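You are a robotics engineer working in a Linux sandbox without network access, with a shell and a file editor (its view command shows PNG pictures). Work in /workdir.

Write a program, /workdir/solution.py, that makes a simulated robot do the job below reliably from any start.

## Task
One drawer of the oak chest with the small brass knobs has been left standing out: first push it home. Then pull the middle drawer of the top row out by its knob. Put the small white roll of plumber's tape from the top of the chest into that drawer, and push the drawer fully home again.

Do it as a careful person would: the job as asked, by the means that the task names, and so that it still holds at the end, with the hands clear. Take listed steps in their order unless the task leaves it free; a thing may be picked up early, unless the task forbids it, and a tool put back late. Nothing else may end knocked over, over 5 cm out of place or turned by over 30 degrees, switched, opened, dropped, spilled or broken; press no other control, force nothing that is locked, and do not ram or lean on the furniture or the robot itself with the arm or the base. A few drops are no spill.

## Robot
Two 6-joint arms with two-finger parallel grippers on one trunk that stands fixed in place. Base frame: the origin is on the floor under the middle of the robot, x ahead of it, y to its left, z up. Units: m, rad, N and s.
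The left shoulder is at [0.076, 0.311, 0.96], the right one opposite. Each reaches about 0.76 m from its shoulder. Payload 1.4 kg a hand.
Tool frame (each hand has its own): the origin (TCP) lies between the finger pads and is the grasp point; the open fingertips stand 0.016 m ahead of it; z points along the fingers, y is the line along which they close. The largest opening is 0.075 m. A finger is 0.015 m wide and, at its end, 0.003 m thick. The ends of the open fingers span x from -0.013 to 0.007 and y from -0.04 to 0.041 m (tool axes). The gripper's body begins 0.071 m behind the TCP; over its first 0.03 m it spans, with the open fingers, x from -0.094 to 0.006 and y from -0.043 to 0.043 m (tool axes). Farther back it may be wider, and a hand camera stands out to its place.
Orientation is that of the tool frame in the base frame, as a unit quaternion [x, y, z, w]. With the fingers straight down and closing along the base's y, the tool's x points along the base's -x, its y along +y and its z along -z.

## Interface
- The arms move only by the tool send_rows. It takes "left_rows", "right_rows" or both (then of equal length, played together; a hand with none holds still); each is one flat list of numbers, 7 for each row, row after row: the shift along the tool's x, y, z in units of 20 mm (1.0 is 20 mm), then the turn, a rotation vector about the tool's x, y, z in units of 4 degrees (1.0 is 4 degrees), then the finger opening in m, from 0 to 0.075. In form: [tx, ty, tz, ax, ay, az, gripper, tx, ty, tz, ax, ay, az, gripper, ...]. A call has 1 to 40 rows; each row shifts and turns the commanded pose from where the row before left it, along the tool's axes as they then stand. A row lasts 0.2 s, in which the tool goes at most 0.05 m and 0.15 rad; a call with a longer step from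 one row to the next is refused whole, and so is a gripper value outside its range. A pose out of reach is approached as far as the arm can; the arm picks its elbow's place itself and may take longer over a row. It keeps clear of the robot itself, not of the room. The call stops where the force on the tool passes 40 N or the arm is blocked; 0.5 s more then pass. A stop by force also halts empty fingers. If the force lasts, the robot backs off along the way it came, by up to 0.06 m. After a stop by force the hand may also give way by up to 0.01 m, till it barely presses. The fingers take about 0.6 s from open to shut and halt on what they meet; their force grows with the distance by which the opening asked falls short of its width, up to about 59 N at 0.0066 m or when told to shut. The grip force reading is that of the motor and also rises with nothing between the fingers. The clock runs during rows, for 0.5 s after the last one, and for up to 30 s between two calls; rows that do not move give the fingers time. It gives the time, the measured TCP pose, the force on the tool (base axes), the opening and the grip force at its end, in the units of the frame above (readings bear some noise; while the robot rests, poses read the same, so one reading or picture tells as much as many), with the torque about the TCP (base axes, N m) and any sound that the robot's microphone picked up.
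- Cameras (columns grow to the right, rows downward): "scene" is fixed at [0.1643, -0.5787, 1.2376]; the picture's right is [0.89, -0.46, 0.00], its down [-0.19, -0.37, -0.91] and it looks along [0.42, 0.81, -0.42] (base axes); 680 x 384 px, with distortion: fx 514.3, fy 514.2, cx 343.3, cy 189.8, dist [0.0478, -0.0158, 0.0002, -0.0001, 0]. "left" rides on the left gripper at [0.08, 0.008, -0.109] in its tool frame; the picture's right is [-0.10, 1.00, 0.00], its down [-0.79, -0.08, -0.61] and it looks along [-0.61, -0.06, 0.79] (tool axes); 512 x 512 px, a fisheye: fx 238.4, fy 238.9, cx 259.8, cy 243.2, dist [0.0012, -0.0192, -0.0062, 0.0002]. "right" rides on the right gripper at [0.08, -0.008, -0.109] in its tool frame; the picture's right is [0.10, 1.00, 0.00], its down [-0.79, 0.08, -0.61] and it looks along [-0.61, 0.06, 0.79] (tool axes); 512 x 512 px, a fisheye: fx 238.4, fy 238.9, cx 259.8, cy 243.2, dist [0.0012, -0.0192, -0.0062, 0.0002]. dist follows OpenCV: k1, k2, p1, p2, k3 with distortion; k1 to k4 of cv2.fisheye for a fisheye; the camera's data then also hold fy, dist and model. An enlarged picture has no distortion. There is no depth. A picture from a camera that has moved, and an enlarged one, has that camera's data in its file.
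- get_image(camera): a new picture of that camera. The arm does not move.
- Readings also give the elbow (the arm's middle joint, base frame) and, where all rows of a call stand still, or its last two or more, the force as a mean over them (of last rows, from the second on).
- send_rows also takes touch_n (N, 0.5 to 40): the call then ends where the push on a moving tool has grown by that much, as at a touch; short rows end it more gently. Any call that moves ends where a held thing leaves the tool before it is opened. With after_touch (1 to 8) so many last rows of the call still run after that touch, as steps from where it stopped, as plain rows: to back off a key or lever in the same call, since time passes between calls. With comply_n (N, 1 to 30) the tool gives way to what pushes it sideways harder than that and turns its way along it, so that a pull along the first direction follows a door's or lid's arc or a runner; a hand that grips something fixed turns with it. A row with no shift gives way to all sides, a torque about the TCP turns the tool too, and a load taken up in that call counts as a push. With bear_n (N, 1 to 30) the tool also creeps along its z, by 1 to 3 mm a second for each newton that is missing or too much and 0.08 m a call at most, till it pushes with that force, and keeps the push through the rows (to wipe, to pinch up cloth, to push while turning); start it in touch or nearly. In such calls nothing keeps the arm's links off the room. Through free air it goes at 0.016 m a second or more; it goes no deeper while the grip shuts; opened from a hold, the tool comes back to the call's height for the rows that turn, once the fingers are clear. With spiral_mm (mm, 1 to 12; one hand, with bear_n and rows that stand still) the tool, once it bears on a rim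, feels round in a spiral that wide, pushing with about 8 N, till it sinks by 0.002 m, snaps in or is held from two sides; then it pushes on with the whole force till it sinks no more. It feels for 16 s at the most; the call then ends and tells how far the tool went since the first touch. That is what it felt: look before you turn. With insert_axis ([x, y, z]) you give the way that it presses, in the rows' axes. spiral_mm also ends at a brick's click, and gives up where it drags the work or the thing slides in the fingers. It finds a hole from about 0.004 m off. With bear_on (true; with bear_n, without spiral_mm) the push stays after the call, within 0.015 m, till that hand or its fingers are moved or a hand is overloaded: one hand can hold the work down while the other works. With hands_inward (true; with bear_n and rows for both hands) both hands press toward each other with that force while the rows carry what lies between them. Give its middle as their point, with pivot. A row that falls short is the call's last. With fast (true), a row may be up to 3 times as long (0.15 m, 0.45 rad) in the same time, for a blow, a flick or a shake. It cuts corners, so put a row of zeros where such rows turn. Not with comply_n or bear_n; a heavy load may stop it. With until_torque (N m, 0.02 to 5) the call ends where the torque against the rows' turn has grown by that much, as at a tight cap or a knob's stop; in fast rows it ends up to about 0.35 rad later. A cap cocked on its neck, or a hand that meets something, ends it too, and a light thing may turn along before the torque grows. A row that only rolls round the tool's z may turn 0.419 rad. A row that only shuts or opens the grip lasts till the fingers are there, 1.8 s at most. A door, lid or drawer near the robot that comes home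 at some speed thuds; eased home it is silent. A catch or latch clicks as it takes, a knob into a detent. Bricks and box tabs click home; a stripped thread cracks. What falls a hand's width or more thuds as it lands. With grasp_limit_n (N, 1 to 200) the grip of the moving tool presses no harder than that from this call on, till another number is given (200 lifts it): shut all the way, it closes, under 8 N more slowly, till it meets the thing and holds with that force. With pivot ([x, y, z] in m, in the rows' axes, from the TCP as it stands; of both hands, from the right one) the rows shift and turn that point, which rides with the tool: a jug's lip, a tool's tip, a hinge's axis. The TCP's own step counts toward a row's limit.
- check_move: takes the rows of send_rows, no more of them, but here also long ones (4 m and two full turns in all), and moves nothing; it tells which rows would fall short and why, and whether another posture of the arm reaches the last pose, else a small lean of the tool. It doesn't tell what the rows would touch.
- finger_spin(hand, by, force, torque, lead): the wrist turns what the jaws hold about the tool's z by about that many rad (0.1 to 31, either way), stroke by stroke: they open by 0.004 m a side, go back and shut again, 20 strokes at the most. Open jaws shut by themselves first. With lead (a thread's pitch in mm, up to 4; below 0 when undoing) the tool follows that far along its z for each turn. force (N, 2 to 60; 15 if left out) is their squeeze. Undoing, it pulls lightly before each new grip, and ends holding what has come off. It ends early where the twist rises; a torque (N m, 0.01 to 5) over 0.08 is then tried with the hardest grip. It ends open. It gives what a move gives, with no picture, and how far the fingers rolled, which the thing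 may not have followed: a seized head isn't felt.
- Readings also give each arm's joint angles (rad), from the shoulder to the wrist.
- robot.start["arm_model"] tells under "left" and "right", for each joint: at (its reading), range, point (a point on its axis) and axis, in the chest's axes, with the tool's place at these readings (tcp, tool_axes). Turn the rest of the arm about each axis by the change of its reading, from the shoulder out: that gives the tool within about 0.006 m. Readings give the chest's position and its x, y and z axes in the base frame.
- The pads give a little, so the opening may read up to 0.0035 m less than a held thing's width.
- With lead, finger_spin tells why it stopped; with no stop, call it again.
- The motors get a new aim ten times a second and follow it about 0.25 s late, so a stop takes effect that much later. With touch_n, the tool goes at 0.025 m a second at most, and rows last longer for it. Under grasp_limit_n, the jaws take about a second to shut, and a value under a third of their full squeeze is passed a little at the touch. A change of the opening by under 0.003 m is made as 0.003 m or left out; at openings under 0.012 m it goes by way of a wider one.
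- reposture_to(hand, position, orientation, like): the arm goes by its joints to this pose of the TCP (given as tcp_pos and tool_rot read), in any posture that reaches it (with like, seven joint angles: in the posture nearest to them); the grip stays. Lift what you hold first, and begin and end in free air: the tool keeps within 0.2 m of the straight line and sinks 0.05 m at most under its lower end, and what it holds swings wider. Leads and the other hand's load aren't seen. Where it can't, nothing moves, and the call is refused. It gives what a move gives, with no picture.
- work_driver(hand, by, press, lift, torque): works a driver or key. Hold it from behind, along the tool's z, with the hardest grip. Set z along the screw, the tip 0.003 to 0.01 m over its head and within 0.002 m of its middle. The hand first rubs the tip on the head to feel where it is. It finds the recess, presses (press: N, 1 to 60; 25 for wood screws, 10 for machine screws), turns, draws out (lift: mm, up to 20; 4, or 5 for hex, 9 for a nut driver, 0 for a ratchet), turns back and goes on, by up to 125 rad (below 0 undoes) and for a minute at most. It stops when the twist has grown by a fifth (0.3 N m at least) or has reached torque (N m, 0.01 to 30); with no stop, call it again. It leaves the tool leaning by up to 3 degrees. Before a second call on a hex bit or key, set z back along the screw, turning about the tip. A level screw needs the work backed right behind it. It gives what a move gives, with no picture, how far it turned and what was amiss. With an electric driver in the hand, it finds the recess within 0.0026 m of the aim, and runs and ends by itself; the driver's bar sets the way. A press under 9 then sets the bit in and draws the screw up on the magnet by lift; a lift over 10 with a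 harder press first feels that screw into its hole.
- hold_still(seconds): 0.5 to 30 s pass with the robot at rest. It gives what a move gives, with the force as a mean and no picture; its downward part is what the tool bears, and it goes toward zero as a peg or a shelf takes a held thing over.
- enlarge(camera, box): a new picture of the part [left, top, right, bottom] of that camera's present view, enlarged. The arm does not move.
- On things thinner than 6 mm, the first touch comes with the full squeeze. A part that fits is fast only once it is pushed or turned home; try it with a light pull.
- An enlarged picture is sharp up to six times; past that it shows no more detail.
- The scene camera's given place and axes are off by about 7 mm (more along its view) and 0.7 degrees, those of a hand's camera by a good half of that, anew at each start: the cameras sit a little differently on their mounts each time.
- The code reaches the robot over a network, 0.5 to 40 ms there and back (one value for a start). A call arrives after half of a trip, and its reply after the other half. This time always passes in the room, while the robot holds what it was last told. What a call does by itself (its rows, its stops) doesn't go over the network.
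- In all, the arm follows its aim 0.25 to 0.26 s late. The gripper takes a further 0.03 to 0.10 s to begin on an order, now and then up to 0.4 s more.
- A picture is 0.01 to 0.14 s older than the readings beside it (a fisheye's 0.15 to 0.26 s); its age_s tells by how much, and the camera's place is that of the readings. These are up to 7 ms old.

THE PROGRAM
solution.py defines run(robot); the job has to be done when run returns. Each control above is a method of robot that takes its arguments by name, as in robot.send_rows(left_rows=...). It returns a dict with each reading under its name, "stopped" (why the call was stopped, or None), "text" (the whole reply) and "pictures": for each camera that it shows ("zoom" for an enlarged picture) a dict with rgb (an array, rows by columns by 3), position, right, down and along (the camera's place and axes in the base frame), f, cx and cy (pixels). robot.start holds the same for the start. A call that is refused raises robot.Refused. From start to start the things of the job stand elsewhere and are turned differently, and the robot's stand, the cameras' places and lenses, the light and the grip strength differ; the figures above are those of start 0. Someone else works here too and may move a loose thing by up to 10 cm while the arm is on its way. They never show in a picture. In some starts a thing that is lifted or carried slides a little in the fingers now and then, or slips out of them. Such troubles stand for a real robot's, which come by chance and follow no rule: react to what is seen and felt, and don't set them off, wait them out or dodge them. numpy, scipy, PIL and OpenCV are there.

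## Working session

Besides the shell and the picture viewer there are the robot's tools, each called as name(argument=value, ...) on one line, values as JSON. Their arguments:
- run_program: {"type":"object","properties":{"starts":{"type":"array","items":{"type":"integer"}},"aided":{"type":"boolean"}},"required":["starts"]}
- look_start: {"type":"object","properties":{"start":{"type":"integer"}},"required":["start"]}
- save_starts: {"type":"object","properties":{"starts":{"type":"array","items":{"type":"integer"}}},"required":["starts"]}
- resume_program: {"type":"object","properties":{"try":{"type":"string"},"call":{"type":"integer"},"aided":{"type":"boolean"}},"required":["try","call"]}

Start 0 reads:
time_s: 0.0
left_tcp_pos: [0.2544, 0.4696, 1.0272]
left_tool_rot: [-0.002, 1.0, 0.007, 0.0]
left_contact_force: [-0.1, 0.0, 0.0]
left_wrist_torque: [0.03, -0.01, -0.03]
left_gripper_width: 0.0749
left_gripper_force: 0.0
left_joint angles: [-0.613, 0.086, 0.0, 1.55, 1.499, 1.581, -0.611]
left_elbow: [0.0949, 0.3241, 1.2229]
right_tcp_pos: [0.2561, -0.0958, 1.029]
right_tool_rot: [-0.003, 1.0, -0.002, 0.003]
right_contact_force: [-0.3, 0.2, -0.4]
right_wrist_torque: [0.02, 0.01, 0.02]
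right_gripper_width: 0.0749
right_gripper_force: 0.0
right_joint angles: [0.709, 0.183, 0.0, 1.429, 1.529, 1.576, 0.703]
right_elbow: [0.1119, -0.2562, 1.2201]
chest position: [0.0, -0.0001, 0.9599]
chest axes: [[1.0, 0.0, 0.0], [0.0, 1.0, 0.0], [0.0, 0.0, 1.0]]
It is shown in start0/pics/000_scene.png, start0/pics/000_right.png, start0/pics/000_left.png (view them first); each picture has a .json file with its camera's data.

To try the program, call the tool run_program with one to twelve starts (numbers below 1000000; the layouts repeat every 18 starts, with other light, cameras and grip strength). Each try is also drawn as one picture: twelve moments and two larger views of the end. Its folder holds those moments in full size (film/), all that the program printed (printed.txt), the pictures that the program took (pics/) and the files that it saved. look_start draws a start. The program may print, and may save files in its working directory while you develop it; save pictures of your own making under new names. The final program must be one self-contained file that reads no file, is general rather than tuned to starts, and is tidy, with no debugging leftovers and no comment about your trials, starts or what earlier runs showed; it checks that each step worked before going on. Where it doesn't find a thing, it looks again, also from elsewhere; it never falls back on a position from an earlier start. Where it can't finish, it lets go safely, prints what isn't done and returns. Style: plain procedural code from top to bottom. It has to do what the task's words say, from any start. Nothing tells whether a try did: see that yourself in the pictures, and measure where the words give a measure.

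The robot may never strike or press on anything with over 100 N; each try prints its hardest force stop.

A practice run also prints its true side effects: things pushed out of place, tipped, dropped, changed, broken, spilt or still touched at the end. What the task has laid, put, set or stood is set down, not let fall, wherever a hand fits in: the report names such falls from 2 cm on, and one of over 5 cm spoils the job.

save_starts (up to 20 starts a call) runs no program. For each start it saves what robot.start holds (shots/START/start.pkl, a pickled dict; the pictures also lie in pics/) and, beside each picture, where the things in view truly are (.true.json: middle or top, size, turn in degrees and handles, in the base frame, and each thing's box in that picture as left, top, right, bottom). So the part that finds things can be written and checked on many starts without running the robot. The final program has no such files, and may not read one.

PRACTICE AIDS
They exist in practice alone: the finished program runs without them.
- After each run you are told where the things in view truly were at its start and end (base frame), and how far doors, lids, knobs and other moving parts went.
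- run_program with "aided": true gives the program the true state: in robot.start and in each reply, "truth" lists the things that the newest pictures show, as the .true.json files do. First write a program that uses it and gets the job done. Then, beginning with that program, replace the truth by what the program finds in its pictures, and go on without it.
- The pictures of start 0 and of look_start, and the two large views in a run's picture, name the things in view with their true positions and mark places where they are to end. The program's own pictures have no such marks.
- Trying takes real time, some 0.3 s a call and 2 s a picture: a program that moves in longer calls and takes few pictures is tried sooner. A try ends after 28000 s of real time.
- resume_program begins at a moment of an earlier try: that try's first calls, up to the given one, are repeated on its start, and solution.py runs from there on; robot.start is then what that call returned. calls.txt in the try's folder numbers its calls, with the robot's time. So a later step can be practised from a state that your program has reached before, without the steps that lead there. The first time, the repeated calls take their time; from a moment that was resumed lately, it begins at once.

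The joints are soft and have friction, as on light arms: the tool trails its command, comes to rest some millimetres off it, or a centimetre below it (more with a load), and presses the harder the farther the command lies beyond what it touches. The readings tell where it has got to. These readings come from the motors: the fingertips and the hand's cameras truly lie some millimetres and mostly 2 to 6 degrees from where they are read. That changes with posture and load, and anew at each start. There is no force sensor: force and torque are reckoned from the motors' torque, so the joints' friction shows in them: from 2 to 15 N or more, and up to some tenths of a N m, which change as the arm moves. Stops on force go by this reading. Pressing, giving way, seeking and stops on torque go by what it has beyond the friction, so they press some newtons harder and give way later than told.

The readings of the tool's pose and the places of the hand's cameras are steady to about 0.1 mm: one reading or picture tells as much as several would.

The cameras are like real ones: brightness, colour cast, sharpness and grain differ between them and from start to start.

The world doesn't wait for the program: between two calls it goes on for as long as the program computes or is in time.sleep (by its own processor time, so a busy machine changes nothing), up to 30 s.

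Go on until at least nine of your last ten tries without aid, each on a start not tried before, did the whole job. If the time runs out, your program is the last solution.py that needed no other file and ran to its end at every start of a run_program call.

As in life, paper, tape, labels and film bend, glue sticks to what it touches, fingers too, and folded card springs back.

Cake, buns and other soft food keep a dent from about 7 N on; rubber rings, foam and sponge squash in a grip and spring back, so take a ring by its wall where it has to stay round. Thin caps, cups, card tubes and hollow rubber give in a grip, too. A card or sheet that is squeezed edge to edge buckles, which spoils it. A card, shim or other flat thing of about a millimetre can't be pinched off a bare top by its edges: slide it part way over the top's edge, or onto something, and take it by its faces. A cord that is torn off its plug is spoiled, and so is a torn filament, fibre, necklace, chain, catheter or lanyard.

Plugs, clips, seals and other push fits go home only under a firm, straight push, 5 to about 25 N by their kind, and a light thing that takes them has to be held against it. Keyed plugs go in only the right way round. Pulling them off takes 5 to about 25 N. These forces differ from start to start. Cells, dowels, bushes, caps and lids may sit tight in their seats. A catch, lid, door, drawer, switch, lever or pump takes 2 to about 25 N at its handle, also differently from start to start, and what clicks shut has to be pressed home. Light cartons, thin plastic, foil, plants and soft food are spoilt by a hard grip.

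```bash
cd /workdir; ls -laR . | head -50; cat start0/pics/*.json; nproc; python3 -c "import cv2, scipy, numpy; print(cv2.__version__, scipy.__version__, numpy.__version__)"
```

```text
.:
total 16
drwxr-xr-x  4 agent agent 4096 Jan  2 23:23 .
drwxr-xr-x 22 root  root  4096 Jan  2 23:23 ..
drwxr-xr-x  2 agent agent 4096 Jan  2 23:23 pics
drwxr-xr-x  3 agent agent 4096 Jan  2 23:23 start0

./pics:
total 8
drwxr-xr-x 2 agent agent 4096 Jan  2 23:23 .
drwxr-xr-x 4 agent agent 4096 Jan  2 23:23 ..

./start0:
total 12
drwxr-xr-x 3 agent agent 4096 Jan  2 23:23 .
drwxr-xr-x 4 agent agent 4096 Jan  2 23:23 ..
drwxr-xr-x 2 agent agent 4096 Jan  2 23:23 pics

./start0/pics:
total 1156
drwxr-xr-x 2 agent agent   4096 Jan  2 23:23 .
drwxr-xr-x 3 agent agent   4096 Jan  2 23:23 ..
-rw-r--r-- 1 agent agent    275 Jan  1  1970 000_left.json
-rw-r--r-- 1 agent agent 372626 Jan  1  1970 000_left.png
-rw-r--r-- 1 agent agent    277 Jan  1  1970 000_right.json
-rw-r--r-- 1 agent agent 364939 Jan  1  1970 000_right.png
-rw-r--r-- 1 agent agent    278 Jan  1  1970 000_scene.json
-rw-r--r-- 1 agent agent 420868 Jan  1  1970 000_scene.png
{"position": [0.1733, 0.4753, 1.1368], "right": [0.0942, 0.9955, 0.0144], "down": [0.7861, -0.0832, 0.6125], "along": [0.611, -0.0465, -0.7903], "f": 238.4, "cx": 259.8, "cy": 243.2, "fy": 238.9, "dist": [0.0012, -0.0192, -0.0062, 0.0002], "model": "fisheye", "age_s": 0.224}{"position": [0.1741, -0.1028, 1.1372], "right": [-0.1031, 0.9947, -0.0042], "down": [0.7826, 0.0837, 0.6168], "along": [0.6139, 0.0603, -0.7871], "f": 238.4, "cx": 259.8, "cy": 243.2, "fy": 238.9, "dist": [0.0012, -0.0192, -0.0062, 0.0002], "model": "fisheye", "age_s": 0.166}{"position": [0.1643, -0.5787, 1.2376], "right": [0.8877, -0.4605, 0.0], "down": [-0.1928, -0.3716, -0.9081], "along":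 [0.4182, 0.8061, -0.4187], "f": 514.3, "cx": 343.3, "cy": 189.8, "fy": 514.2, "dist": [0.0478, -0.0158, 0.0002, -0.0001, 0], "model": "radial", "age_s": 0.022}2
4.12.0 1.16.1 2.3.5
```

View /workdir/start0/pics/000_scene.png

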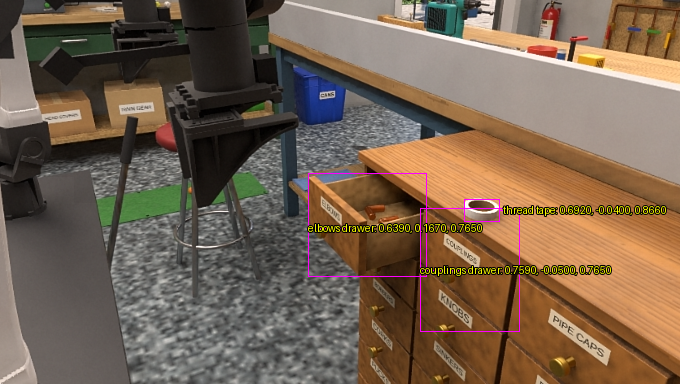

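View /workdir/start0/pics/000_right.png

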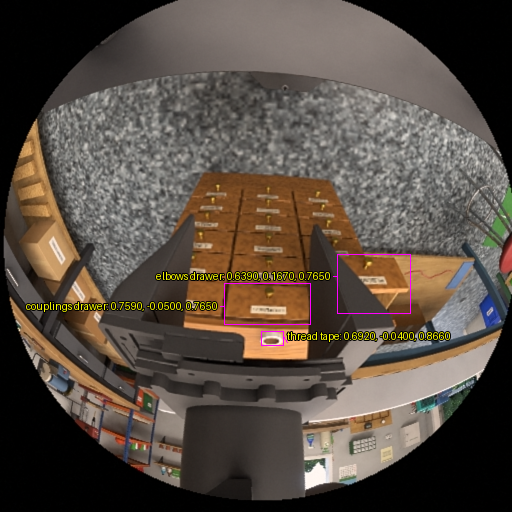

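View /workdir/start0/pics/000_left.png

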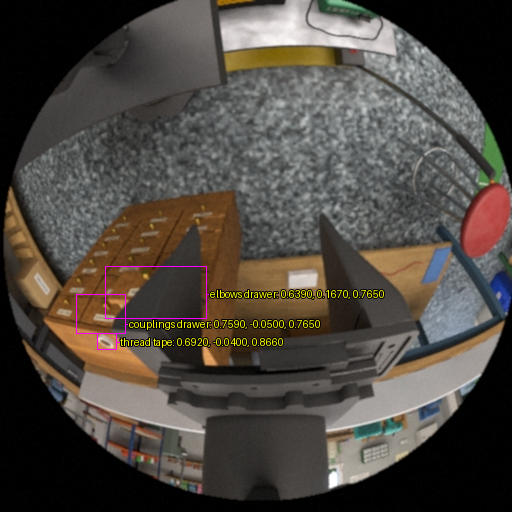

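save_starts(starts=[0,1,2,3,4,5,6,7,8,9,10,11,12,13,14,15,16,17])

```text
shots/0: start.pkl, pics/000_scene.true.json, pics/000_right.true.json, pics/000_left.true.json
shots/1: start.pkl, pics/000_scene.true.json, pics/000_right.true.json, pics/000_left.true.json
shots/2: start.pkl, pics/000_scene.true.json, pics/000_right.true.json, pics/000_left.true.json
shots/3: start.pkl, pics/000_scene.true.json, pics/000_right.true.json, pics/000_left.true.json
shots/4: start.pkl, pics/000_scene.true.json, pics/000_right.true.json, pics/000_left.true.json
shots/5: start.pkl, pics/000_scene.true.json, pics/000_right.true.json, pics/000_left.true.json
shots/6: start.pkl, pics/000_scene.true.json, pics/000_right.true.json, pics/000_left.true.json
shots/7: start.pkl, pics/000_scene.true.json, pics/000_right.true.json, pics/000_left.true.json
shots/8: start.pkl, pics/000_scene.true.json, pics/000_right.true.json, pics/000_left.true.json
shots/9: start.pkl, pics/000_scene.true.json, pics/000_right.true.json, pics/000_left.true.json
shots/10: start.pkl, pics/000_scene.true.json, pics/000_right.true.json, pics/000_left.true.json
shots/11: start.pkl, pics/000_scene.true.json, pics/000_right.true.json, pics/000_left.true.json
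shots/12: start.pkl, pics/000_scene.true.json, pics/000_right.true.json, pics/000_left.true.json
shots/13: start.pkl, pics/000_scene.true.json, pics/000_right.true.json, pics/000_left.true.json
shots/14: start.pkl, pics/000_scene.true.json, pics/000_right.true.json, pics/000_left.true.json
shots/15: start.pkl, pics/000_scene.true.json, pics/000_right.true.json, pics/000_left.true.json
shots/16: start.pkl, pics/000_scene.true.json, pics/000_right.true.json, pics/000_left.true.json
shots/17: start.pkl, pics/000_scene.true.json, pics/000_right.true.json, pics/000_left.true.json
```

```bash
cd /workdir; ls shots/0 shots/0/pics; cat shots/0/pics/*.true.json; python3 -c "
import pickle
d=pickle.load(open('shots/0/start.pkl','rb'))
for k,v in d.items():
    if k=='pictures':
        for c,p in v.items():
            print(c,{a:(b if a!='rgb' else b.shape) for a,b in p.items()})
    else: print(k,repr(v))
"
```

```text
shots/0:
pics
start.pkl

shots/0/pics:
000_left.json
000_left.png
000_left.true.json
000_right.json
000_right.png
000_right.true.json
000_scene.json
000_scene.png
000_scene.true.json
{"time_s": 0.0, "things": [{"name": "elbows drawer", "centre": [0.639, 0.167, 0.765], "handles": [[0.511, 0.167, 0.768]], "moves": "slides", "axis": [-1.0, 0.0, 0.0], "now": 0.12, "shut_open": [0.0, 0.2], "box": [105, 266, 206, 318]}, {"name": "couplings drawer", "centre": [0.759, -0.05, 0.765], "handles": [[0.631, -0.05, 0.768]], "moves": "slides", "axis": [-1.0, 0.0, 0.0], "now": 0.0, "shut_open": [0.0, 0.2], "box": [76, 294, 125, 333]}, {"name": "thread tape", "centre": [0.692, -0.04, 0.866], "size": [0.052, 0.052, 0.013], "yaw": -38.0, "tilt": 0, "foot_top_z": [0.86, 0.873], "box": [97, 333, 116, 349]}]}{"time_s": 0.0, "things": [{"name": "elbows drawer", "centre": [0.639, 0.167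, 0.765], "handles": [[0.511, 0.167, 0.768]], "moves": "slides", "axis": [-1.0, 0.0, 0.0], "now": 0.12, "shut_open": [0.0, 0.2], "box": [337, 254, 410, 313]}, {"name": "couplings drawer", "centre": [0.759, -0.05, 0.765], "handles": [[0.631, -0.05, 0.768]], "moves": "slides", "axis": [-1.0, 0.0, 0.0], "now": 0.0, "shut_open": [0.0, 0.2], "box": [224, 283, 310, 324]}, {"name": "thread tape", "centre": [0.692, -0.04, 0.866], "size": [0.052, 0.052, 0.013], "yaw": -38.0, "tilt": 0, "foot_top_z": [0.86, 0.873], "box": [261, 331, 283, 345]}]}{"time_s": 0.0, "things": [{"name": "elbows drawer", "centre": [0.639, 0.167, 0.765], "handles": [[0.511, 0.167, 0.768]], "moves": "slides", "axis": [-1.0, 0.0, 0.0], "now": 0.12, "shut_open": [0.0, 0.2], "box": [308, 173, 426, 276]}, {"name": "couplings drawer", "centre": [0.759, -0.05, 0.765], "handles": [[0.631, -0.05, 0.768]], "moves": "slides", "axis": [-1.0, 0.0, 0.0], "now": 0.0, "shut_open": [0.0, 0.2], "box": [420, 208, 519, 331]}, {"name": "thread tape", "centre": [0.692, -0.04, 0.866], "size": [0.052, 0.052, 0.013], "yaw": -38.0, "tilt": 0, "foot_top_z": [0.86, 0.873], "box": [464, 199, 499, 221]}]}stopped None
text 'time_s: 0.0\nleft_tcp_pos: [0.2544, 0.4696, 1.0272]\nleft_tool_rot: [-0.002, 1.0, 0.007, 0.0]\nleft_contact_force: [-0.1, 0.0, 0.0]\nleft_wrist_torque: [0.03, -0.01, -0.03]\nleft_gripper_width: 0.0749\nleft_gripper_force: 0.0\nleft_joint angles: [-0.613, 0.086, 0.0, 1.55, 1.499, 1.581, -0.611]\nleft_elbow: [0.0949, 0.3241, 1.2229]\nright_tcp_pos: [0.2561, -0.0958, 1.029]\nright_tool_rot: [-0.003, 1.0, -0.002, 0.003]\nright_contact_force: [-0.3, 0.2, -0.4]\nright_wrist_torque: [0.02, 0.01, 0.02]\nright_gripper_width: 0.0749\nright_gripper_force: 0.0\nright_joint angles: [0.709, 0.183, 0.0, 1.429, 1.529, 1.576, 0.703]\nright_elbow: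 [0.1119, -0.2562, 1.2201]\nchest position: [0.0, -0.0001, 0.9599]\nchest axes: [[1.0, 0.0, 0.0], [0.0, 1.0, 0.0], [0.0, 0.0, 1.0]]'
time_s 0.0
left_tcp_pos [0.2544, 0.4696, 1.0272]
left_tool_rot [-0.002, 1.0, 0.007, 0.0]
left_contact_force [-0.1, 0.0, 0.0]
left_wrist_torque [0.03, -0.01, -0.03]
left_gripper_width 0.0749
left_gripper_force 0.0
left_joint angles [-0.613, 0.086, 0.0, 1.55, 1.499, 1.581, -0.611]
left_elbow [0.0949, 0.3241, 1.2229]
right_tcp_pos [0.2561, -0.0958, 1.029]
right_tool_rot [-0.003, 1.0, -0.002, 0.003]
right_contact_force [-0.3, 0.2, -0.4]
right_wrist_torque [0.02, 0.01, 0.02]
right_gripper_width 0.0749
right_gripper_force 0.0
right_joint angles [0.709, 0.183, 0.0, 1.429, 1.529, 1.576, 0.703]
right_elbow [0.1119, -0.2562, 1.2201]
chest position [0.0, -0.0001, 0.9599]
chest axes [[1.0, 0.0, 0.0], [0.0, 1.0, 0.0], [0.0, 0.0, 1.0]]
scene {'position': array([ 0.1643, -0.5787,  1.2376]), 'right': array([ 0.8877, -0.4605,  0.    ]), 'down': array([-0.1928, -0.3716, -0.9081]), 'along': array([ 0.4182,  0.8061, -0.4187]), 'f': 514.3, 'cx': 343.3, 'cy': 189.8, 'fy': 514.2, 'dist': array([ 0.0478, -0.0158,  0.0002, -0.0001,  0.    ]), 'model': 'radial', 'age_s': 0.022, 'rgb': (384, 680, 3)}
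right {'position': array([ 0.1741, -0.1028,  1.1372]), 'right': array([-0.1031,  0.9947, -0.0042]), 'down': array([0.7826, 0.0837, 0.6168]), 'along': array([ 0.6139,  0.0603, -0.7871]), 'f': 238.4, 'cx': 259.8, 'cy': 243.2, 'fy': 238.9, 'dist': array([ 0.0012, -0.0192, -0.0062,  0.0002]), 'model': 'fisheye', 'age_s': 0.166, 'rgb': (512, 512, 3)}
left {'position': array([0.1733, 0.4753, 1.1368]), 'right': array([0.0942, 0.9955, 0.0144]), 'down': array([ 0.7861, -0.0832,  0.6125]), 'along': array([ 0.611 , -0.0465, -0.7903]), 'f': 238.4, 'cx': 259.8, 'cy': 243.2, 'fy': 238.9, 'dist': array([ 0.0012, -0.0192, -0.0062,  0.0002]), 'model': 'fisheye', 'age_s': 0.224, 'rgb': (512, 512, 3)}
arm_model {'left': {'at': [-0.61296, 0.08465, 0.0, 1.54898, 1.49941, 1.58162, -0.61052], 'range': [[-2.58309, 3.01942], [-1.53589, 2.05949], [0.0, 0.0], [0.03491, 3.05433], [-1.53589, 1.53589], [0.03491, 3.10669], [-2.05949, 2.05949]], 'point': [[0.06, 0.3, -0.0409], [0.0764, 0.3115, 0.0], [0.0764, 0.3115, 0.0], [0.0946, 0.3243, 0.2631], [0.2977, 0.4672, 0.3075], [0.3305, 0.4903, 0.2339], [0.2982, 0.468, 0.1982]], 'axis': [[0.0, 0.0, -1.0], [-0.5753, 0.8179, 0.0], [0.0, 0.0, 0.0], [-0.5753, 0.8179, 0.0], [-0.5753, 0.8179, 0.0], [0.8179, 0.5753, 0.0084], [-0.0006, -0.0137, 0.9999]], 'slides': [False, False, False, False, False, False, False], 'tcp': [0.2543, 0.4697, 0.0672], 'tool_axes': [[-1.0, -0.0026, -0.0007], [-0.0026, 0.9999, 0.0137], [0.0006, 0.0137, -0.9999]]}, 'right': {'at': [0.70791, 0.18274, 0.0, 1.42942, 1.52821, 1.57673, 0.70337], 'range': [[-2.58309, 3.01942], [-1.53589, 2.05949], [0.0, 0.0], [0.03491, 3.05433], [-1.53589, 1.53589], [0.03491, 3.10669], [-2.05949, 2.05949]], 'point': [[0.06, -0.3, -0.0409], [0.0752, -0.287, 0.0], [0.0752, -0.287, 0.0], [0.1116, -0.2558, 0.2596],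 [0.2995, -0.095, 0.3094], [0.3296, -0.0693, 0.2355], [0.2997, -0.0951, 0.2001]], 'axis': [[0.0, 0.0, 1.0], [-0.6503, 0.7597, 0.0], [0.0, 0.0, 0.0], [-0.6503, 0.7597, 0.0], [-0.6503, 0.7597, 0.0], [-0.7597, -0.6503, -0.0012], [0.0048, -0.0037, -1.0]], 'slides': [False, False, False, False, False, False, False], 'tcp': [0.2563, -0.0958, 0.0689], 'tool_axes': [[-1.0, -0.0046, -0.0047], [-0.0046, 1.0, -0.0037], [0.0048, -0.0037, -1.0]]}}
```

```bash
cd /workdir; mkdir -p dev; python3 -c "
import pickle,json,numpy as np,cv2
ims=[]
for s in range(18):
    d=pickle.load(open(f'shots/{s}/start.pkl','rb'))
    t={}
    for c in ['scene','right','left']:
        j=json.load(open(f'shots/{s}/pics/000_{c}.true.json'))
        for o in (j if isinstance(j,list) else j.get('things',j)):
            t[o['name']]={k:v for k,v in o.items() if k not in('box','name')}
    print(s,d['left_tcp_pos'],d['right_tcp_pos'],d['chest position'],d['pictures']['scene']['position'],d['pictures']['scene']['along'])
    for k,v in t.items(): print('   ',k,v)
    im=d['pictures']['scene']['rgb'][:,:,::-1].copy()
    cv2.putText(im,str(s),(10,30),0,1,(0,255,255),2)
    ims.append(im)
for k in range(3):
    cv2.imwrite(f'dev/sc{k}.png',np.vstack([np.hstack(ims[k*6+i*2:k*6+i*2+2]) for i in range(3)]))
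"
```

```text
0 [0.2544, 0.4696, 1.0272] [0.2561, -0.0958, 1.029] [0.0, -0.0001, 0.9599] [ 0.1643 -0.5787  1.2376] [ 0.4182  0.8061 -0.4187]
    elbows drawer {'centre': [0.639, 0.167, 0.765], 'handles': [[0.511, 0.167, 0.768]], 'moves': 'slides', 'axis': [-1.0, 0.0, 0.0], 'now': 0.12, 'shut_open': [0.0, 0.2]}
    couplings drawer {'centre': [0.759, -0.05, 0.765], 'handles': [[0.631, -0.05, 0.768]], 'moves': 'slides', 'axis': [-1.0, 0.0, 0.0], 'now': 0.0, 'shut_open': [0.0, 0.2]}
    thread tape {'centre': [0.692, -0.04, 0.866], 'size': [0.052, 0.052, 0.013], 'yaw': -38.0, 'tilt': 0, 'foot_top_z': [0.86, 0.873]}
1 [0.26, 0.4632, 1.0255] [0.2518, -0.1066, 1.0292] [0.0001, 0.0, 0.96] [ 0.3148 -0.7221  1.2548] [ 0.0178  0.8972 -0.4413]
    elbows drawer {'centre': [0.439, 0.117, 0.765], 'handles': [[0.311, 0.117, 0.768]], 'moves': 'slides', 'axis': [-1.0, 0.0, 0.0], 'now': 0.12, 'shut_open': [0.0, 0.2]}
    couplings drawer {'centre': [0.559, -0.1, 0.765], 'handles': [[0.431, -0.1, 0.768]], 'moves': 'slides', 'axis': [-1.0, 0.0, 0.0], 'now': 0.0, 'shut_open': [0.0, 0.2]}
    thread tape {'centre': [0.558, 0.065, 0.866], 'size': [0.052, 0.052, 0.013], 'yaw': 154.0, 'tilt': 0, 'foot_top_z': [0.86, 0.873]}
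    copper elbow {'centre': [0.467, 0.181, 0.744], 'size': [0.043, 0.043, 0.015], 'yaw': -105.0, 'tilt': 0, 'foot_top_z': [0.736, 0.751]}
2 [0.2527, 0.4701, 1.0286] [0.3972, -0.3025, 0.8843] [-0.0, 0.0, 0.96] [0.3565 0.9319 1.2624] [ 0.1612 -0.9071 -0.3889]
    elbows drawer {'centre': [0.589, 0.167, 0.765], 'handles': [[0.461, 0.167, 0.768]], 'moves': 'slides', 'axis': [-1.0, 0.0, 0.0], 'now': 0.12, 'shut_open': [0.0, 0.2]}
    couplings drawer {'centre': [0.709, -0.05, 0.765], 'handles': [[0.581, -0.05, 0.768]], 'moves': 'slides', 'axis': [-1.0, 0.0, 0.0], 'now': 0.0, 'shut_open': [0.0, 0.2]}
    thread tape {'centre': [0.722, -0.031, 0.866], 'size': [0.052, 0.052, 0.013], 'yaw': 135.0, 'tilt': 0, 'foot_top_z': [0.86, 0.873]}
    pipe caps drawer {'centre': [0.709, -0.267, 0.765], 'handles': [[0.581, -0.267, 0.768]], 'moves': 'slides', 'axis': [-1.0, 0.0, 0.0], 'now': 0.0, 'shut_open': [0.0, 0.2]}
    brackets drawer {'centre': [0.709, -0.267, 0.655], 'handles': [[0.581, -0.267, 0.658]], 'moves': 'slides', 'axis': [-1.0, 0.0, 0.0], 'now': 0.0, 'shut_open': [0.0, 0.2]}
3 [0.2084, 0.5095, 1.0301] [0.3974, -0.2972, 0.8837] [0.0, -0.0, 0.9599] [0.8307 0.8714 1.0994] [-0.574  -0.7635 -0.296 ]
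    elbows drawer {'centre': [0.676, 0.268, 0.765], 'handles': [[0.585, 0.358, 0.768]], 'moves': 'slides', 'axis': [-0.71, 0.71, 0.0], 'now': 0.12, 'shut_open': [0.0, 0.2]}
    couplings drawer {'centre': [0.607, 0.029, 0.765], 'handles': [[0.517, 0.12, 0.768]], 'moves': 'slides', 'axis': [-0.71, 0.71, 0.0], 'now': 0.0, 'shut_open': [0.0, 0.2]}
    thread tape {'centre': [0.608, -0.075, 0.866], 'size': [0.052, 0.052, 0.013], 'yaw': 139.0, 'tilt': 0, 'foot_top_z': [0.86, 0.873]}
    pipe caps drawer {'centre': [0.454, -0.124, 0.765], 'handles': [[0.363, -0.034, 0.768]], 'moves': 'slides', 'axis': [-0.71, 0.71, 0.0], 'now': 0.0, 'shut_open': [0.0, 0.2]}
    brackets drawer {'centre': [0.454, -0.124, 0.655], 'handles': [[0.363, -0.034, 0.658]], 'moves': 'slides', 'axis': [-0.71, 0.71, 0.0], 'now': 0.0, 'shut_open': [0.0, 0.2]}
    wax tin {'centre': [0.697, -0.442, 0.915], 'size': [0.09, 0.09, 0.03], 'yaw': 45.0, 'tilt': 0, 'foot_top_z': [0.9, 0.93]}
    line drawer {'centre': [0.454, -0.124, 0.545], 'handles': [[0.363, -0.034, 0.548]], 'moves': 'slides', 'axis': [-0.71, 0.71, 0.0], 'now': 0.0, 'shut_open': [0.0, 0.2]}
4 [0.2598, 0.4637, 1.0267] [0.2489, -0.1144, 1.029] [0.0, 0.0001, 0.9599] [ 0.2596 -0.6469  1.2363] [ 0.2884  0.8591 -0.4228]
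    elbows drawer {'centre': [0.589, 0.167, 0.765], 'handles': [[0.461, 0.167, 0.768]], 'moves': 'slides', 'axis': [-1.0, 0.0, 0.0], 'now': 0.12, 'shut_open': [0.0, 0.2]}
    couplings drawer {'centre': [0.709, -0.05, 0.765], 'handles': [[0.581, -0.05, 0.768]], 'moves': 'slides', 'axis': [-1.0, 0.0, 0.0], 'now': 0.0, 'shut_open': [0.0, 0.2]}
    thread tape {'centre': [0.721, -0.12, 0.866], 'size': [0.052, 0.052, 0.013], 'yaw': -177.0, 'tilt': 0, 'foot_top_z': [0.86, 0.873]}
    copper elbow {'centre': [0.538, 0.231, 0.744], 'size': [0.043, 0.043, 0.015], 'yaw': -83.0, 'tilt': 0, 'foot_top_z': [0.736, 0.751]}
5 [0.2783, 0.1814, 1.029] [0.2525, -0.104, 1.0297] [0.0001, 0.0001, 0.9598] [-0.0435 -0.6255  1.0385] [ 0.5955  0.7837 -0.1767]
    elbows drawer {'centre': [0.539, 0.167, 0.765], 'handles': [[0.411, 0.167, 0.768]], 'moves': 'slides', 'axis': [-1.0, 0.0, 0.0], 'now': 0.12, 'shut_open': [0.0, 0.2]}
    couplings drawer {'centre': [0.659, -0.05, 0.765], 'handles': [[0.531, -0.05, 0.768]], 'moves': 'slides', 'axis': [-1.0, 0.0, 0.0], 'now': 0.0, 'shut_open': [0.0, 0.2]}
    thread tape {'centre': [0.621, 0.107, 0.866], 'size': [0.052, 0.052, 0.013], 'yaw': -81.0, 'tilt': 0, 'foot_top_z': [0.86, 0.873]}
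    copper elbow {'centre': [0.567, 0.231, 0.744], 'size': [0.043, 0.043, 0.015], 'yaw': -105.0, 'tilt': 0, 'foot_top_z': [0.736, 0.751]}
6 [0.2587, 0.4705, 1.0274] [0.2577, -0.0901, 1.0285] [-0.0001, -0.0001, 0.9599] [ 0.2017 -1.0668  1.1521] [ 0.2488  0.9426 -0.2228]
    elbows drawer {'centre': [0.539, 0.167, 0.765], 'handles': [[0.411, 0.167, 0.768]], 'moves': 'slides', 'axis': [-1.0, 0.0, 0.0], 'now': 0.12, 'shut_open': [0.0, 0.2]}
    couplings drawer {'centre': [0.659, -0.05, 0.765], 'handles': [[0.531, -0.05, 0.768]], 'moves': 'slides', 'axis': [-1.0, 0.0, 0.0], 'now': 0.0, 'shut_open': [0.0, 0.2]}
    thread tape {'centre': [0.766, -0.087, 0.866], 'size': [0.052, 0.052, 0.013], 'yaw': -177.0, 'tilt': 0, 'foot_top_z': [0.86, 0.873]}
7 [0.2503, 0.3318, 1.0276] [0.3984, -0.3008, 0.8843] [0.0, -0.0001, 0.9601] [-0.0974  0.9583  1.2389] [ 0.5606 -0.6881 -0.4607]
    elbows drawer {'centre': [0.334, 0.57, 0.765], 'handles': [[0.243, 0.479, 0.768]], 'moves': 'slides', 'axis': [-0.71, -0.71, 0.0], 'now': 0.12, 'shut_open': [0.0, 0.2]}
    couplings drawer {'centre': [0.572, 0.501, 0.765], 'handles': [[0.481, 0.411, 0.768]], 'moves': 'slides', 'axis': [-0.71, -0.71, 0.0], 'now': 0.0, 'shut_open': [0.0, 0.2]}
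    thread tape {'centre': [0.68, 0.504, 0.866], 'size': [0.052, 0.052, 0.013], 'yaw': -163.0, 'tilt': 0, 'foot_top_z': [0.86, 0.873]}
    copper elbow {'centre': [0.308, 0.635, 0.744], 'size': [0.043, 0.043, 0.015], 'yaw': -60.0, 'tilt': 0, 'foot_top_z': [0.736, 0.751]}
8 [0.259, 0.4695, 1.0257] [0.2546, -0.1007, 1.0293] [0.0001, -0.0002, 0.9601] [ 0.6345 -0.6897  1.2147] [-0.208   0.8868 -0.4127]
    elbows drawer {'centre': [0.589, 0.167, 0.765], 'handles': [[0.461, 0.167, 0.768]], 'moves': 'slides', 'axis': [-1.0, 0.0, 0.0], 'now': 0.12, 'shut_open': [0.0, 0.2]}
    couplings drawer {'centre': [0.709, -0.05, 0.765], 'handles': [[0.581, -0.05, 0.768]], 'moves': 'slides', 'axis': [-1.0, 0.0, 0.0], 'now': 0.0, 'shut_open': [0.0, 0.2]}
    thread tape {'centre': [0.708, -0.08, 0.866], 'size': [0.052, 0.052, 0.013], 'yaw': -34.0, 'tilt': 0, 'foot_top_z': [0.86, 0.873]}
9 [0.2785, 0.1852, 1.029] [0.3958, -0.2993, 0.8841] [-0.0002, -0.0, 0.9599] [ 0.0057 -0.6678  1.1818] [ 0.4411  0.8341 -0.3312]
    elbows drawer {'centre': [0.539, 0.167, 0.765], 'handles': [[0.411, 0.167, 0.768]], 'moves': 'slides', 'axis': [-1.0, 0.0, 0.0], 'now': 0.12, 'shut_open': [0.0, 0.2]}
    couplings drawer {'centre': [0.659, -0.05, 0.765], 'handles': [[0.531, -0.05, 0.768]], 'moves': 'slides', 'axis': [-1.0, 0.0, 0.0], 'now': 0.0, 'shut_open': [0.0, 0.2]}
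    thread tape {'centre': [0.594, 0.101, 0.866], 'size': [0.052, 0.052, 0.013], 'yaw': 33.0, 'tilt': 0, 'foot_top_z': [0.86, 0.873]}
    pipe caps drawer {'centre': [0.659, -0.267, 0.765], 'handles': [[0.531, -0.267, 0.768]], 'moves': 'slides', 'axis': [-1.0, 0.0, 0.0], 'now': 0.0, 'shut_open': [0.0, 0.2]}
    brackets drawer {'centre': [0.659, -0.267, 0.655], 'handles': [[0.531, -0.267, 0.658]], 'moves': 'slides', 'axis': [-1.0, 0.0, 0.0], 'now': 0.0, 'shut_open': [0.0, 0.2]}
    copper elbow {'centre': [0.567, 0.231, 0.744], 'size': [0.043, 0.043, 0.015], 'yaw': -105.0, 'tilt': 0, 'foot_top_z': [0.736, 0.751]}
    knobs drawer {'centre': [0.659, -0.05, 0.655], 'handles': [[0.531, -0.05, 0.658]], 'moves': 'slides', 'axis': [-1.0, 0.0, 0.0], 'now': 0.0, 'shut_open': [0.0, 0.2]}
    line drawer {'centre': [0.659, -0.267, 0.545], 'handles': [[0.531, -0.267, 0.548]], 'moves': 'slides', 'axis': [-1.0, 0.0, 0.0], 'now': 0.0, 'shut_open': [0.0, 0.2]}
10 [0.2898, 0.1637, 1.0291] [0.2979, -0.1508, 1.0288] [0.0, 0.0001, 0.9601] [0.0715 0.7085 1.1778] [ 0.3875 -0.8466 -0.3647]
    elbows drawer {'centre': [0.489, 0.167, 0.765], 'handles': [[0.361, 0.167, 0.768]], 'moves': 'slides', 'axis': [-1.0, 0.0, 0.0], 'now': 0.12, 'shut_open': [0.0, 0.2]}
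    couplings drawer {'centre': [0.609, -0.05, 0.765], 'handles': [[0.481, -0.05, 0.768]], 'moves': 'slides', 'axis': [-1.0, 0.0, 0.0], 'now': 0.0, 'shut_open': [0.0, 0.2]}
    thread tape {'centre': [0.671, -0.128, 0.866], 'size': [0.052, 0.052, 0.013], 'yaw': -174.0, 'tilt': 0, 'foot_top_z': [0.86, 0.873]}
    copper elbow {'centre': [0.517, 0.231, 0.744], 'size': [0.043, 0.043, 0.015], 'yaw': -105.0, 'tilt': 0, 'foot_top_z': [0.736, 0.751]}
    pipe caps drawer {'centre': [0.609, -0.267, 0.765], 'handles': [[0.481, -0.267, 0.768]], 'moves': 'slides', 'axis': [-1.0, 0.0, 0.0], 'now': 0.0, 'shut_open': [0.0, 0.2]}
11 [0.2967, 0.1493, 1.0292] [0.3976, -0.3023, 0.8845] [0.0, -0.0001, 0.9599] [0.5948 0.7391 1.1246] [-0.1347 -0.9291 -0.3445]
    elbows drawer {'centre': [0.639, 0.167, 0.765], 'handles': [[0.511, 0.167, 0.768]], 'moves': 'slides', 'axis': [-1.0, 0.0, 0.0], 'now': 0.12, 'shut_open': [0.0, 0.2]}
    couplings drawer {'centre': [0.759, -0.05, 0.765], 'handles': [[0.631, -0.05, 0.768]], 'moves': 'slides', 'axis': [-1.0, 0.0, 0.0], 'now': 0.0, 'shut_open': [0.0, 0.2]}
    thread tape {'centre': [0.745, 0.029, 0.866], 'size': [0.052, 0.052, 0.013], 'yaw': 154.0, 'tilt': 0, 'foot_top_z': [0.86, 0.873]}
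    pipe caps drawer {'centre': [0.759, -0.267, 0.765], 'handles': [[0.631, -0.267, 0.768]], 'moves': 'slides', 'axis': [-1.0, 0.0, 0.0], 'now': 0.0, 'shut_open': [0.0, 0.2]}
    copper elbow {'centre': [0.595, 0.174, 0.744], 'size': [0.043, 0.043, 0.015], 'yaw': -98.0, 'tilt': 0, 'foot_top_z': [0.736, 0.751]}
    brackets drawer {'centre': [0.759, -0.267, 0.655], 'handles': [[0.631, -0.267, 0.658]], 'moves': 'slides', 'axis': [-1.0, 0.0, 0.0], 'now': 0.0, 'shut_open': [0.0, 0.2]}
12 [0.273, 0.1879, 1.0289] [0.3983, -0.302, 0.8843] [0.0001, 0.0001, 0.96] [0.1514 0.6338 1.2054] [ 0.3888 -0.8025 -0.4526]
    elbows drawer {'centre': [0.589, 0.217, 0.765], 'handles': [[0.461, 0.217, 0.768]], 'moves': 'slides', 'axis': [-1.0, 0.0, 0.0], 'now': 0.12, 'shut_open': [0.0, 0.2]}
    couplings drawer {'centre': [0.709, 0.0, 0.765], 'handles': [[0.581, 0.0, 0.768]], 'moves': 'slides', 'axis': [-1.0, 0.0, 0.0], 'now': 0.0, 'shut_open': [0.0, 0.2]}
    thread tape {'centre': [0.715, 0.131, 0.866], 'size': [0.052, 0.052, 0.013], 'yaw': -45.0, 'tilt': 0, 'foot_top_z': [0.86, 0.873]}
    pipe caps drawer {'centre': [0.709, -0.217, 0.765], 'handles': [[0.581, -0.217, 0.768]], 'moves': 'slides', 'axis': [-1.0, 0.0, 0.0], 'now': 0.0, 'shut_open': [0.0, 0.2]}
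    brackets drawer {'centre': [0.709, -0.217, 0.655], 'handles': [[0.581, -0.217, 0.658]], 'moves': 'slides', 'axis': [-1.0, 0.0, 0.0], 'now': 0.0, 'shut_open': [0.0, 0.2]}
    copper elbow {'centre': [0.617, 0.222, 0.744], 'size': [0.043, 0.043, 0.015], 'yaw': -95.0, 'tilt': 0, 'foot_top_z': [0.736, 0.751]}
13 [0.2607, 0.4627, 1.0284] [0.2582, -0.0895, 1.029] [-0.0, 0.0, 0.96] [ 0.2362 -0.6561  1.1922] [ 0.3395  0.8667 -0.3654]
    elbows drawer {'centre': [0.589, 0.167, 0.765], 'handles': [[0.461, 0.167, 0.768]], 'moves': 'slides', 'axis': [-1.0, 0.0, 0.0], 'now': 0.12, 'shut_open': [0.0, 0.2]}
    couplings drawer {'centre': [0.709, -0.05, 0.765], 'handles': [[0.581, -0.05, 0.768]], 'moves': 'slides', 'axis': [-1.0, 0.0, 0.0], 'now': 0.0, 'shut_open': [0.0, 0.2]}
    thread tape {'centre': [0.753, -0.128, 0.866], 'size': [0.052, 0.052, 0.013], 'yaw': -7.0, 'tilt': 0, 'foot_top_z': [0.86, 0.873]}
14 [0.2805, 0.1824, 1.0292] [0.3934, -0.2998, 0.8841] [0.0, 0.0001, 0.9599] [0.3905 0.739  1.0862] [ 0.0485 -0.9556 -0.2905]
    elbows drawer {'centre': [0.589, 0.167, 0.765], 'handles': [[0.461, 0.167, 0.768]], 'moves': 'slides', 'axis': [-1.0, 0.0, 0.0], 'now': 0.12, 'shut_open': [0.0, 0.2]}
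    couplings drawer {'centre': [0.709, -0.05, 0.765], 'handles': [[0.581, -0.05, 0.768]], 'moves': 'slides', 'axis': [-1.0, 0.0, 0.0], 'now': 0.0, 'shut_open': [0.0, 0.2]}
    thread tape {'centre': [0.656, 0.073, 0.866], 'size': [0.052, 0.052, 0.013], 'yaw': 30.0, 'tilt': 0, 'foot_top_z': [0.86, 0.873]}
    pipe caps drawer {'centre': [0.709, -0.267, 0.765], 'handles': [[0.581, -0.267, 0.768]], 'moves': 'slides', 'axis': [-1.0, 0.0, 0.0], 'now': 0.0, 'shut_open': [0.0, 0.2]}
    copper elbow {'centre': [0.617, 0.231, 0.744], 'size': [0.043, 0.043, 0.015], 'yaw': -105.0, 'tilt': 0, 'foot_top_z': [0.736, 0.751]}
    brackets drawer {'centre': [0.709, -0.267, 0.655], 'handles': [[0.581, -0.267, 0.658]], 'moves': 'slides', 'axis': [-1.0, 0.0, 0.0], 'now': 0.0, 'shut_open': [0.0, 0.2]}
15 [0.3143, 0.2391, 1.0289] [0.3976, -0.2998, 0.8844] [0.0, -0.0, 0.96] [ 0.2694 -0.126   1.6708] [ 0.1552  0.2251 -0.9619]
    elbows drawer {'centre': [0.589, 0.217, 0.765], 'handles': [[0.461, 0.217, 0.768]], 'moves': 'slides', 'axis': [-1.0, 0.0, 0.0], 'now': 0.12, 'shut_open': [0.0, 0.2]}
    couplings drawer {'centre': [0.709, 0.0, 0.765], 'handles': [[0.581, 0.0, 0.768]], 'moves': 'slides', 'axis': [-1.0, 0.0, 0.0], 'now': 0.0, 'shut_open': [0.0, 0.2]}
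    thread tape {'centre': [0.64, 0.1, 0.866], 'size': [0.052, 0.052, 0.013], 'yaw': -83.0, 'tilt': 0, 'foot_top_z': [0.86, 0.873]}
    pipe caps drawer {'centre': [0.709, -0.217, 0.765], 'handles': [[0.581, -0.217, 0.768]], 'moves': 'slides', 'axis': [-1.0, 0.0, 0.0], 'now': 0.0, 'shut_open': [0.0, 0.2]}
    copper elbow {'centre': [0.617, 0.281, 0.744], 'size': [0.043, 0.043, 0.015], 'yaw': -105.0, 'tilt': 0, 'foot_top_z': [0.736, 0.751]}
    brackets drawer {'centre': [0.709, -0.217, 0.655], 'handles': [[0.581, -0.217, 0.658]], 'moves': 'slides', 'axis': [-1.0, 0.0, 0.0], 'now': 0.0, 'shut_open': [0.0, 0.2]}
16 [0.2737, 0.1905, 1.0293] [0.3971, -0.3028, 0.8843] [0.0, -0.0001, 0.96] [ 0.3378 -0.2435  1.6787] [ 0.1264  0.4068 -0.9047]
    elbows drawer {'centre': [0.589, 0.217, 0.765], 'handles': [[0.461, 0.217, 0.768]], 'moves': 'slides', 'axis': [-1.0, 0.0, 0.0], 'now': 0.12, 'shut_open': [0.0, 0.2]}
    couplings drawer {'centre': [0.709, 0.0, 0.765], 'handles': [[0.581, 0.0, 0.768]], 'moves': 'slides', 'axis': [-1.0, 0.0, 0.0], 'now': 0.0, 'shut_open': [0.0, 0.2]}
    thread tape {'centre': [0.707, 0.132, 0.866], 'size': [0.052, 0.052, 0.013], 'yaw': -68.0, 'tilt': 0, 'foot_top_z': [0.86, 0.873]}
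    pipe caps drawer {'centre': [0.709, -0.217, 0.765], 'handles': [[0.581, -0.217, 0.768]], 'moves': 'slides', 'axis': [-1.0, 0.0, 0.0], 'now': 0.0, 'shut_open': [0.0, 0.2]}
    copper elbow {'centre': [0.617, 0.222, 0.744], 'size': [0.043, 0.043, 0.015], 'yaw': -95.0, 'tilt': 0, 'foot_top_z': [0.736, 0.751]}
    brackets drawer {'centre': [0.709, -0.217, 0.655], 'handles': [[0.581, -0.217, 0.658]], 'moves': 'slides', 'axis': [-1.0, 0.0, 0.0], 'now': 0.0, 'shut_open': [0.0, 0.2]}
17 [0.2811, 0.1815, 1.0291] [0.2588, -0.0818, 1.028] [-0.0001, -0.0002, 0.96] [0.4757 0.8232 1.1633] [-0.1041 -0.9306 -0.3508]
    elbows drawer {'centre': [0.539, 0.167, 0.765], 'handles': [[0.411, 0.167, 0.768]], 'moves': 'slides', 'axis': [-1.0, 0.0, 0.0], 'now': 0.12, 'shut_open': [0.0, 0.2]}
    couplings drawer {'centre': [0.659, -0.05, 0.765], 'handles': [[0.531, -0.05, 0.768]], 'moves': 'slides', 'axis': [-1.0, 0.0, 0.0], 'now': 0.0, 'shut_open': [0.0, 0.2]}
    thread tape {'centre': [0.611, 0.104, 0.866], 'size': [0.052, 0.052, 0.013], 'yaw': 52.0, 'tilt': 0, 'foot_top_z': [0.86, 0.873]}
    copper elbow {'centre': [0.567, 0.231, 0.744], 'size': [0.043, 0.043, 0.015], 'yaw': -105.0, 'tilt': 0, 'foot_top_z': [0.736, 0.751]}
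```

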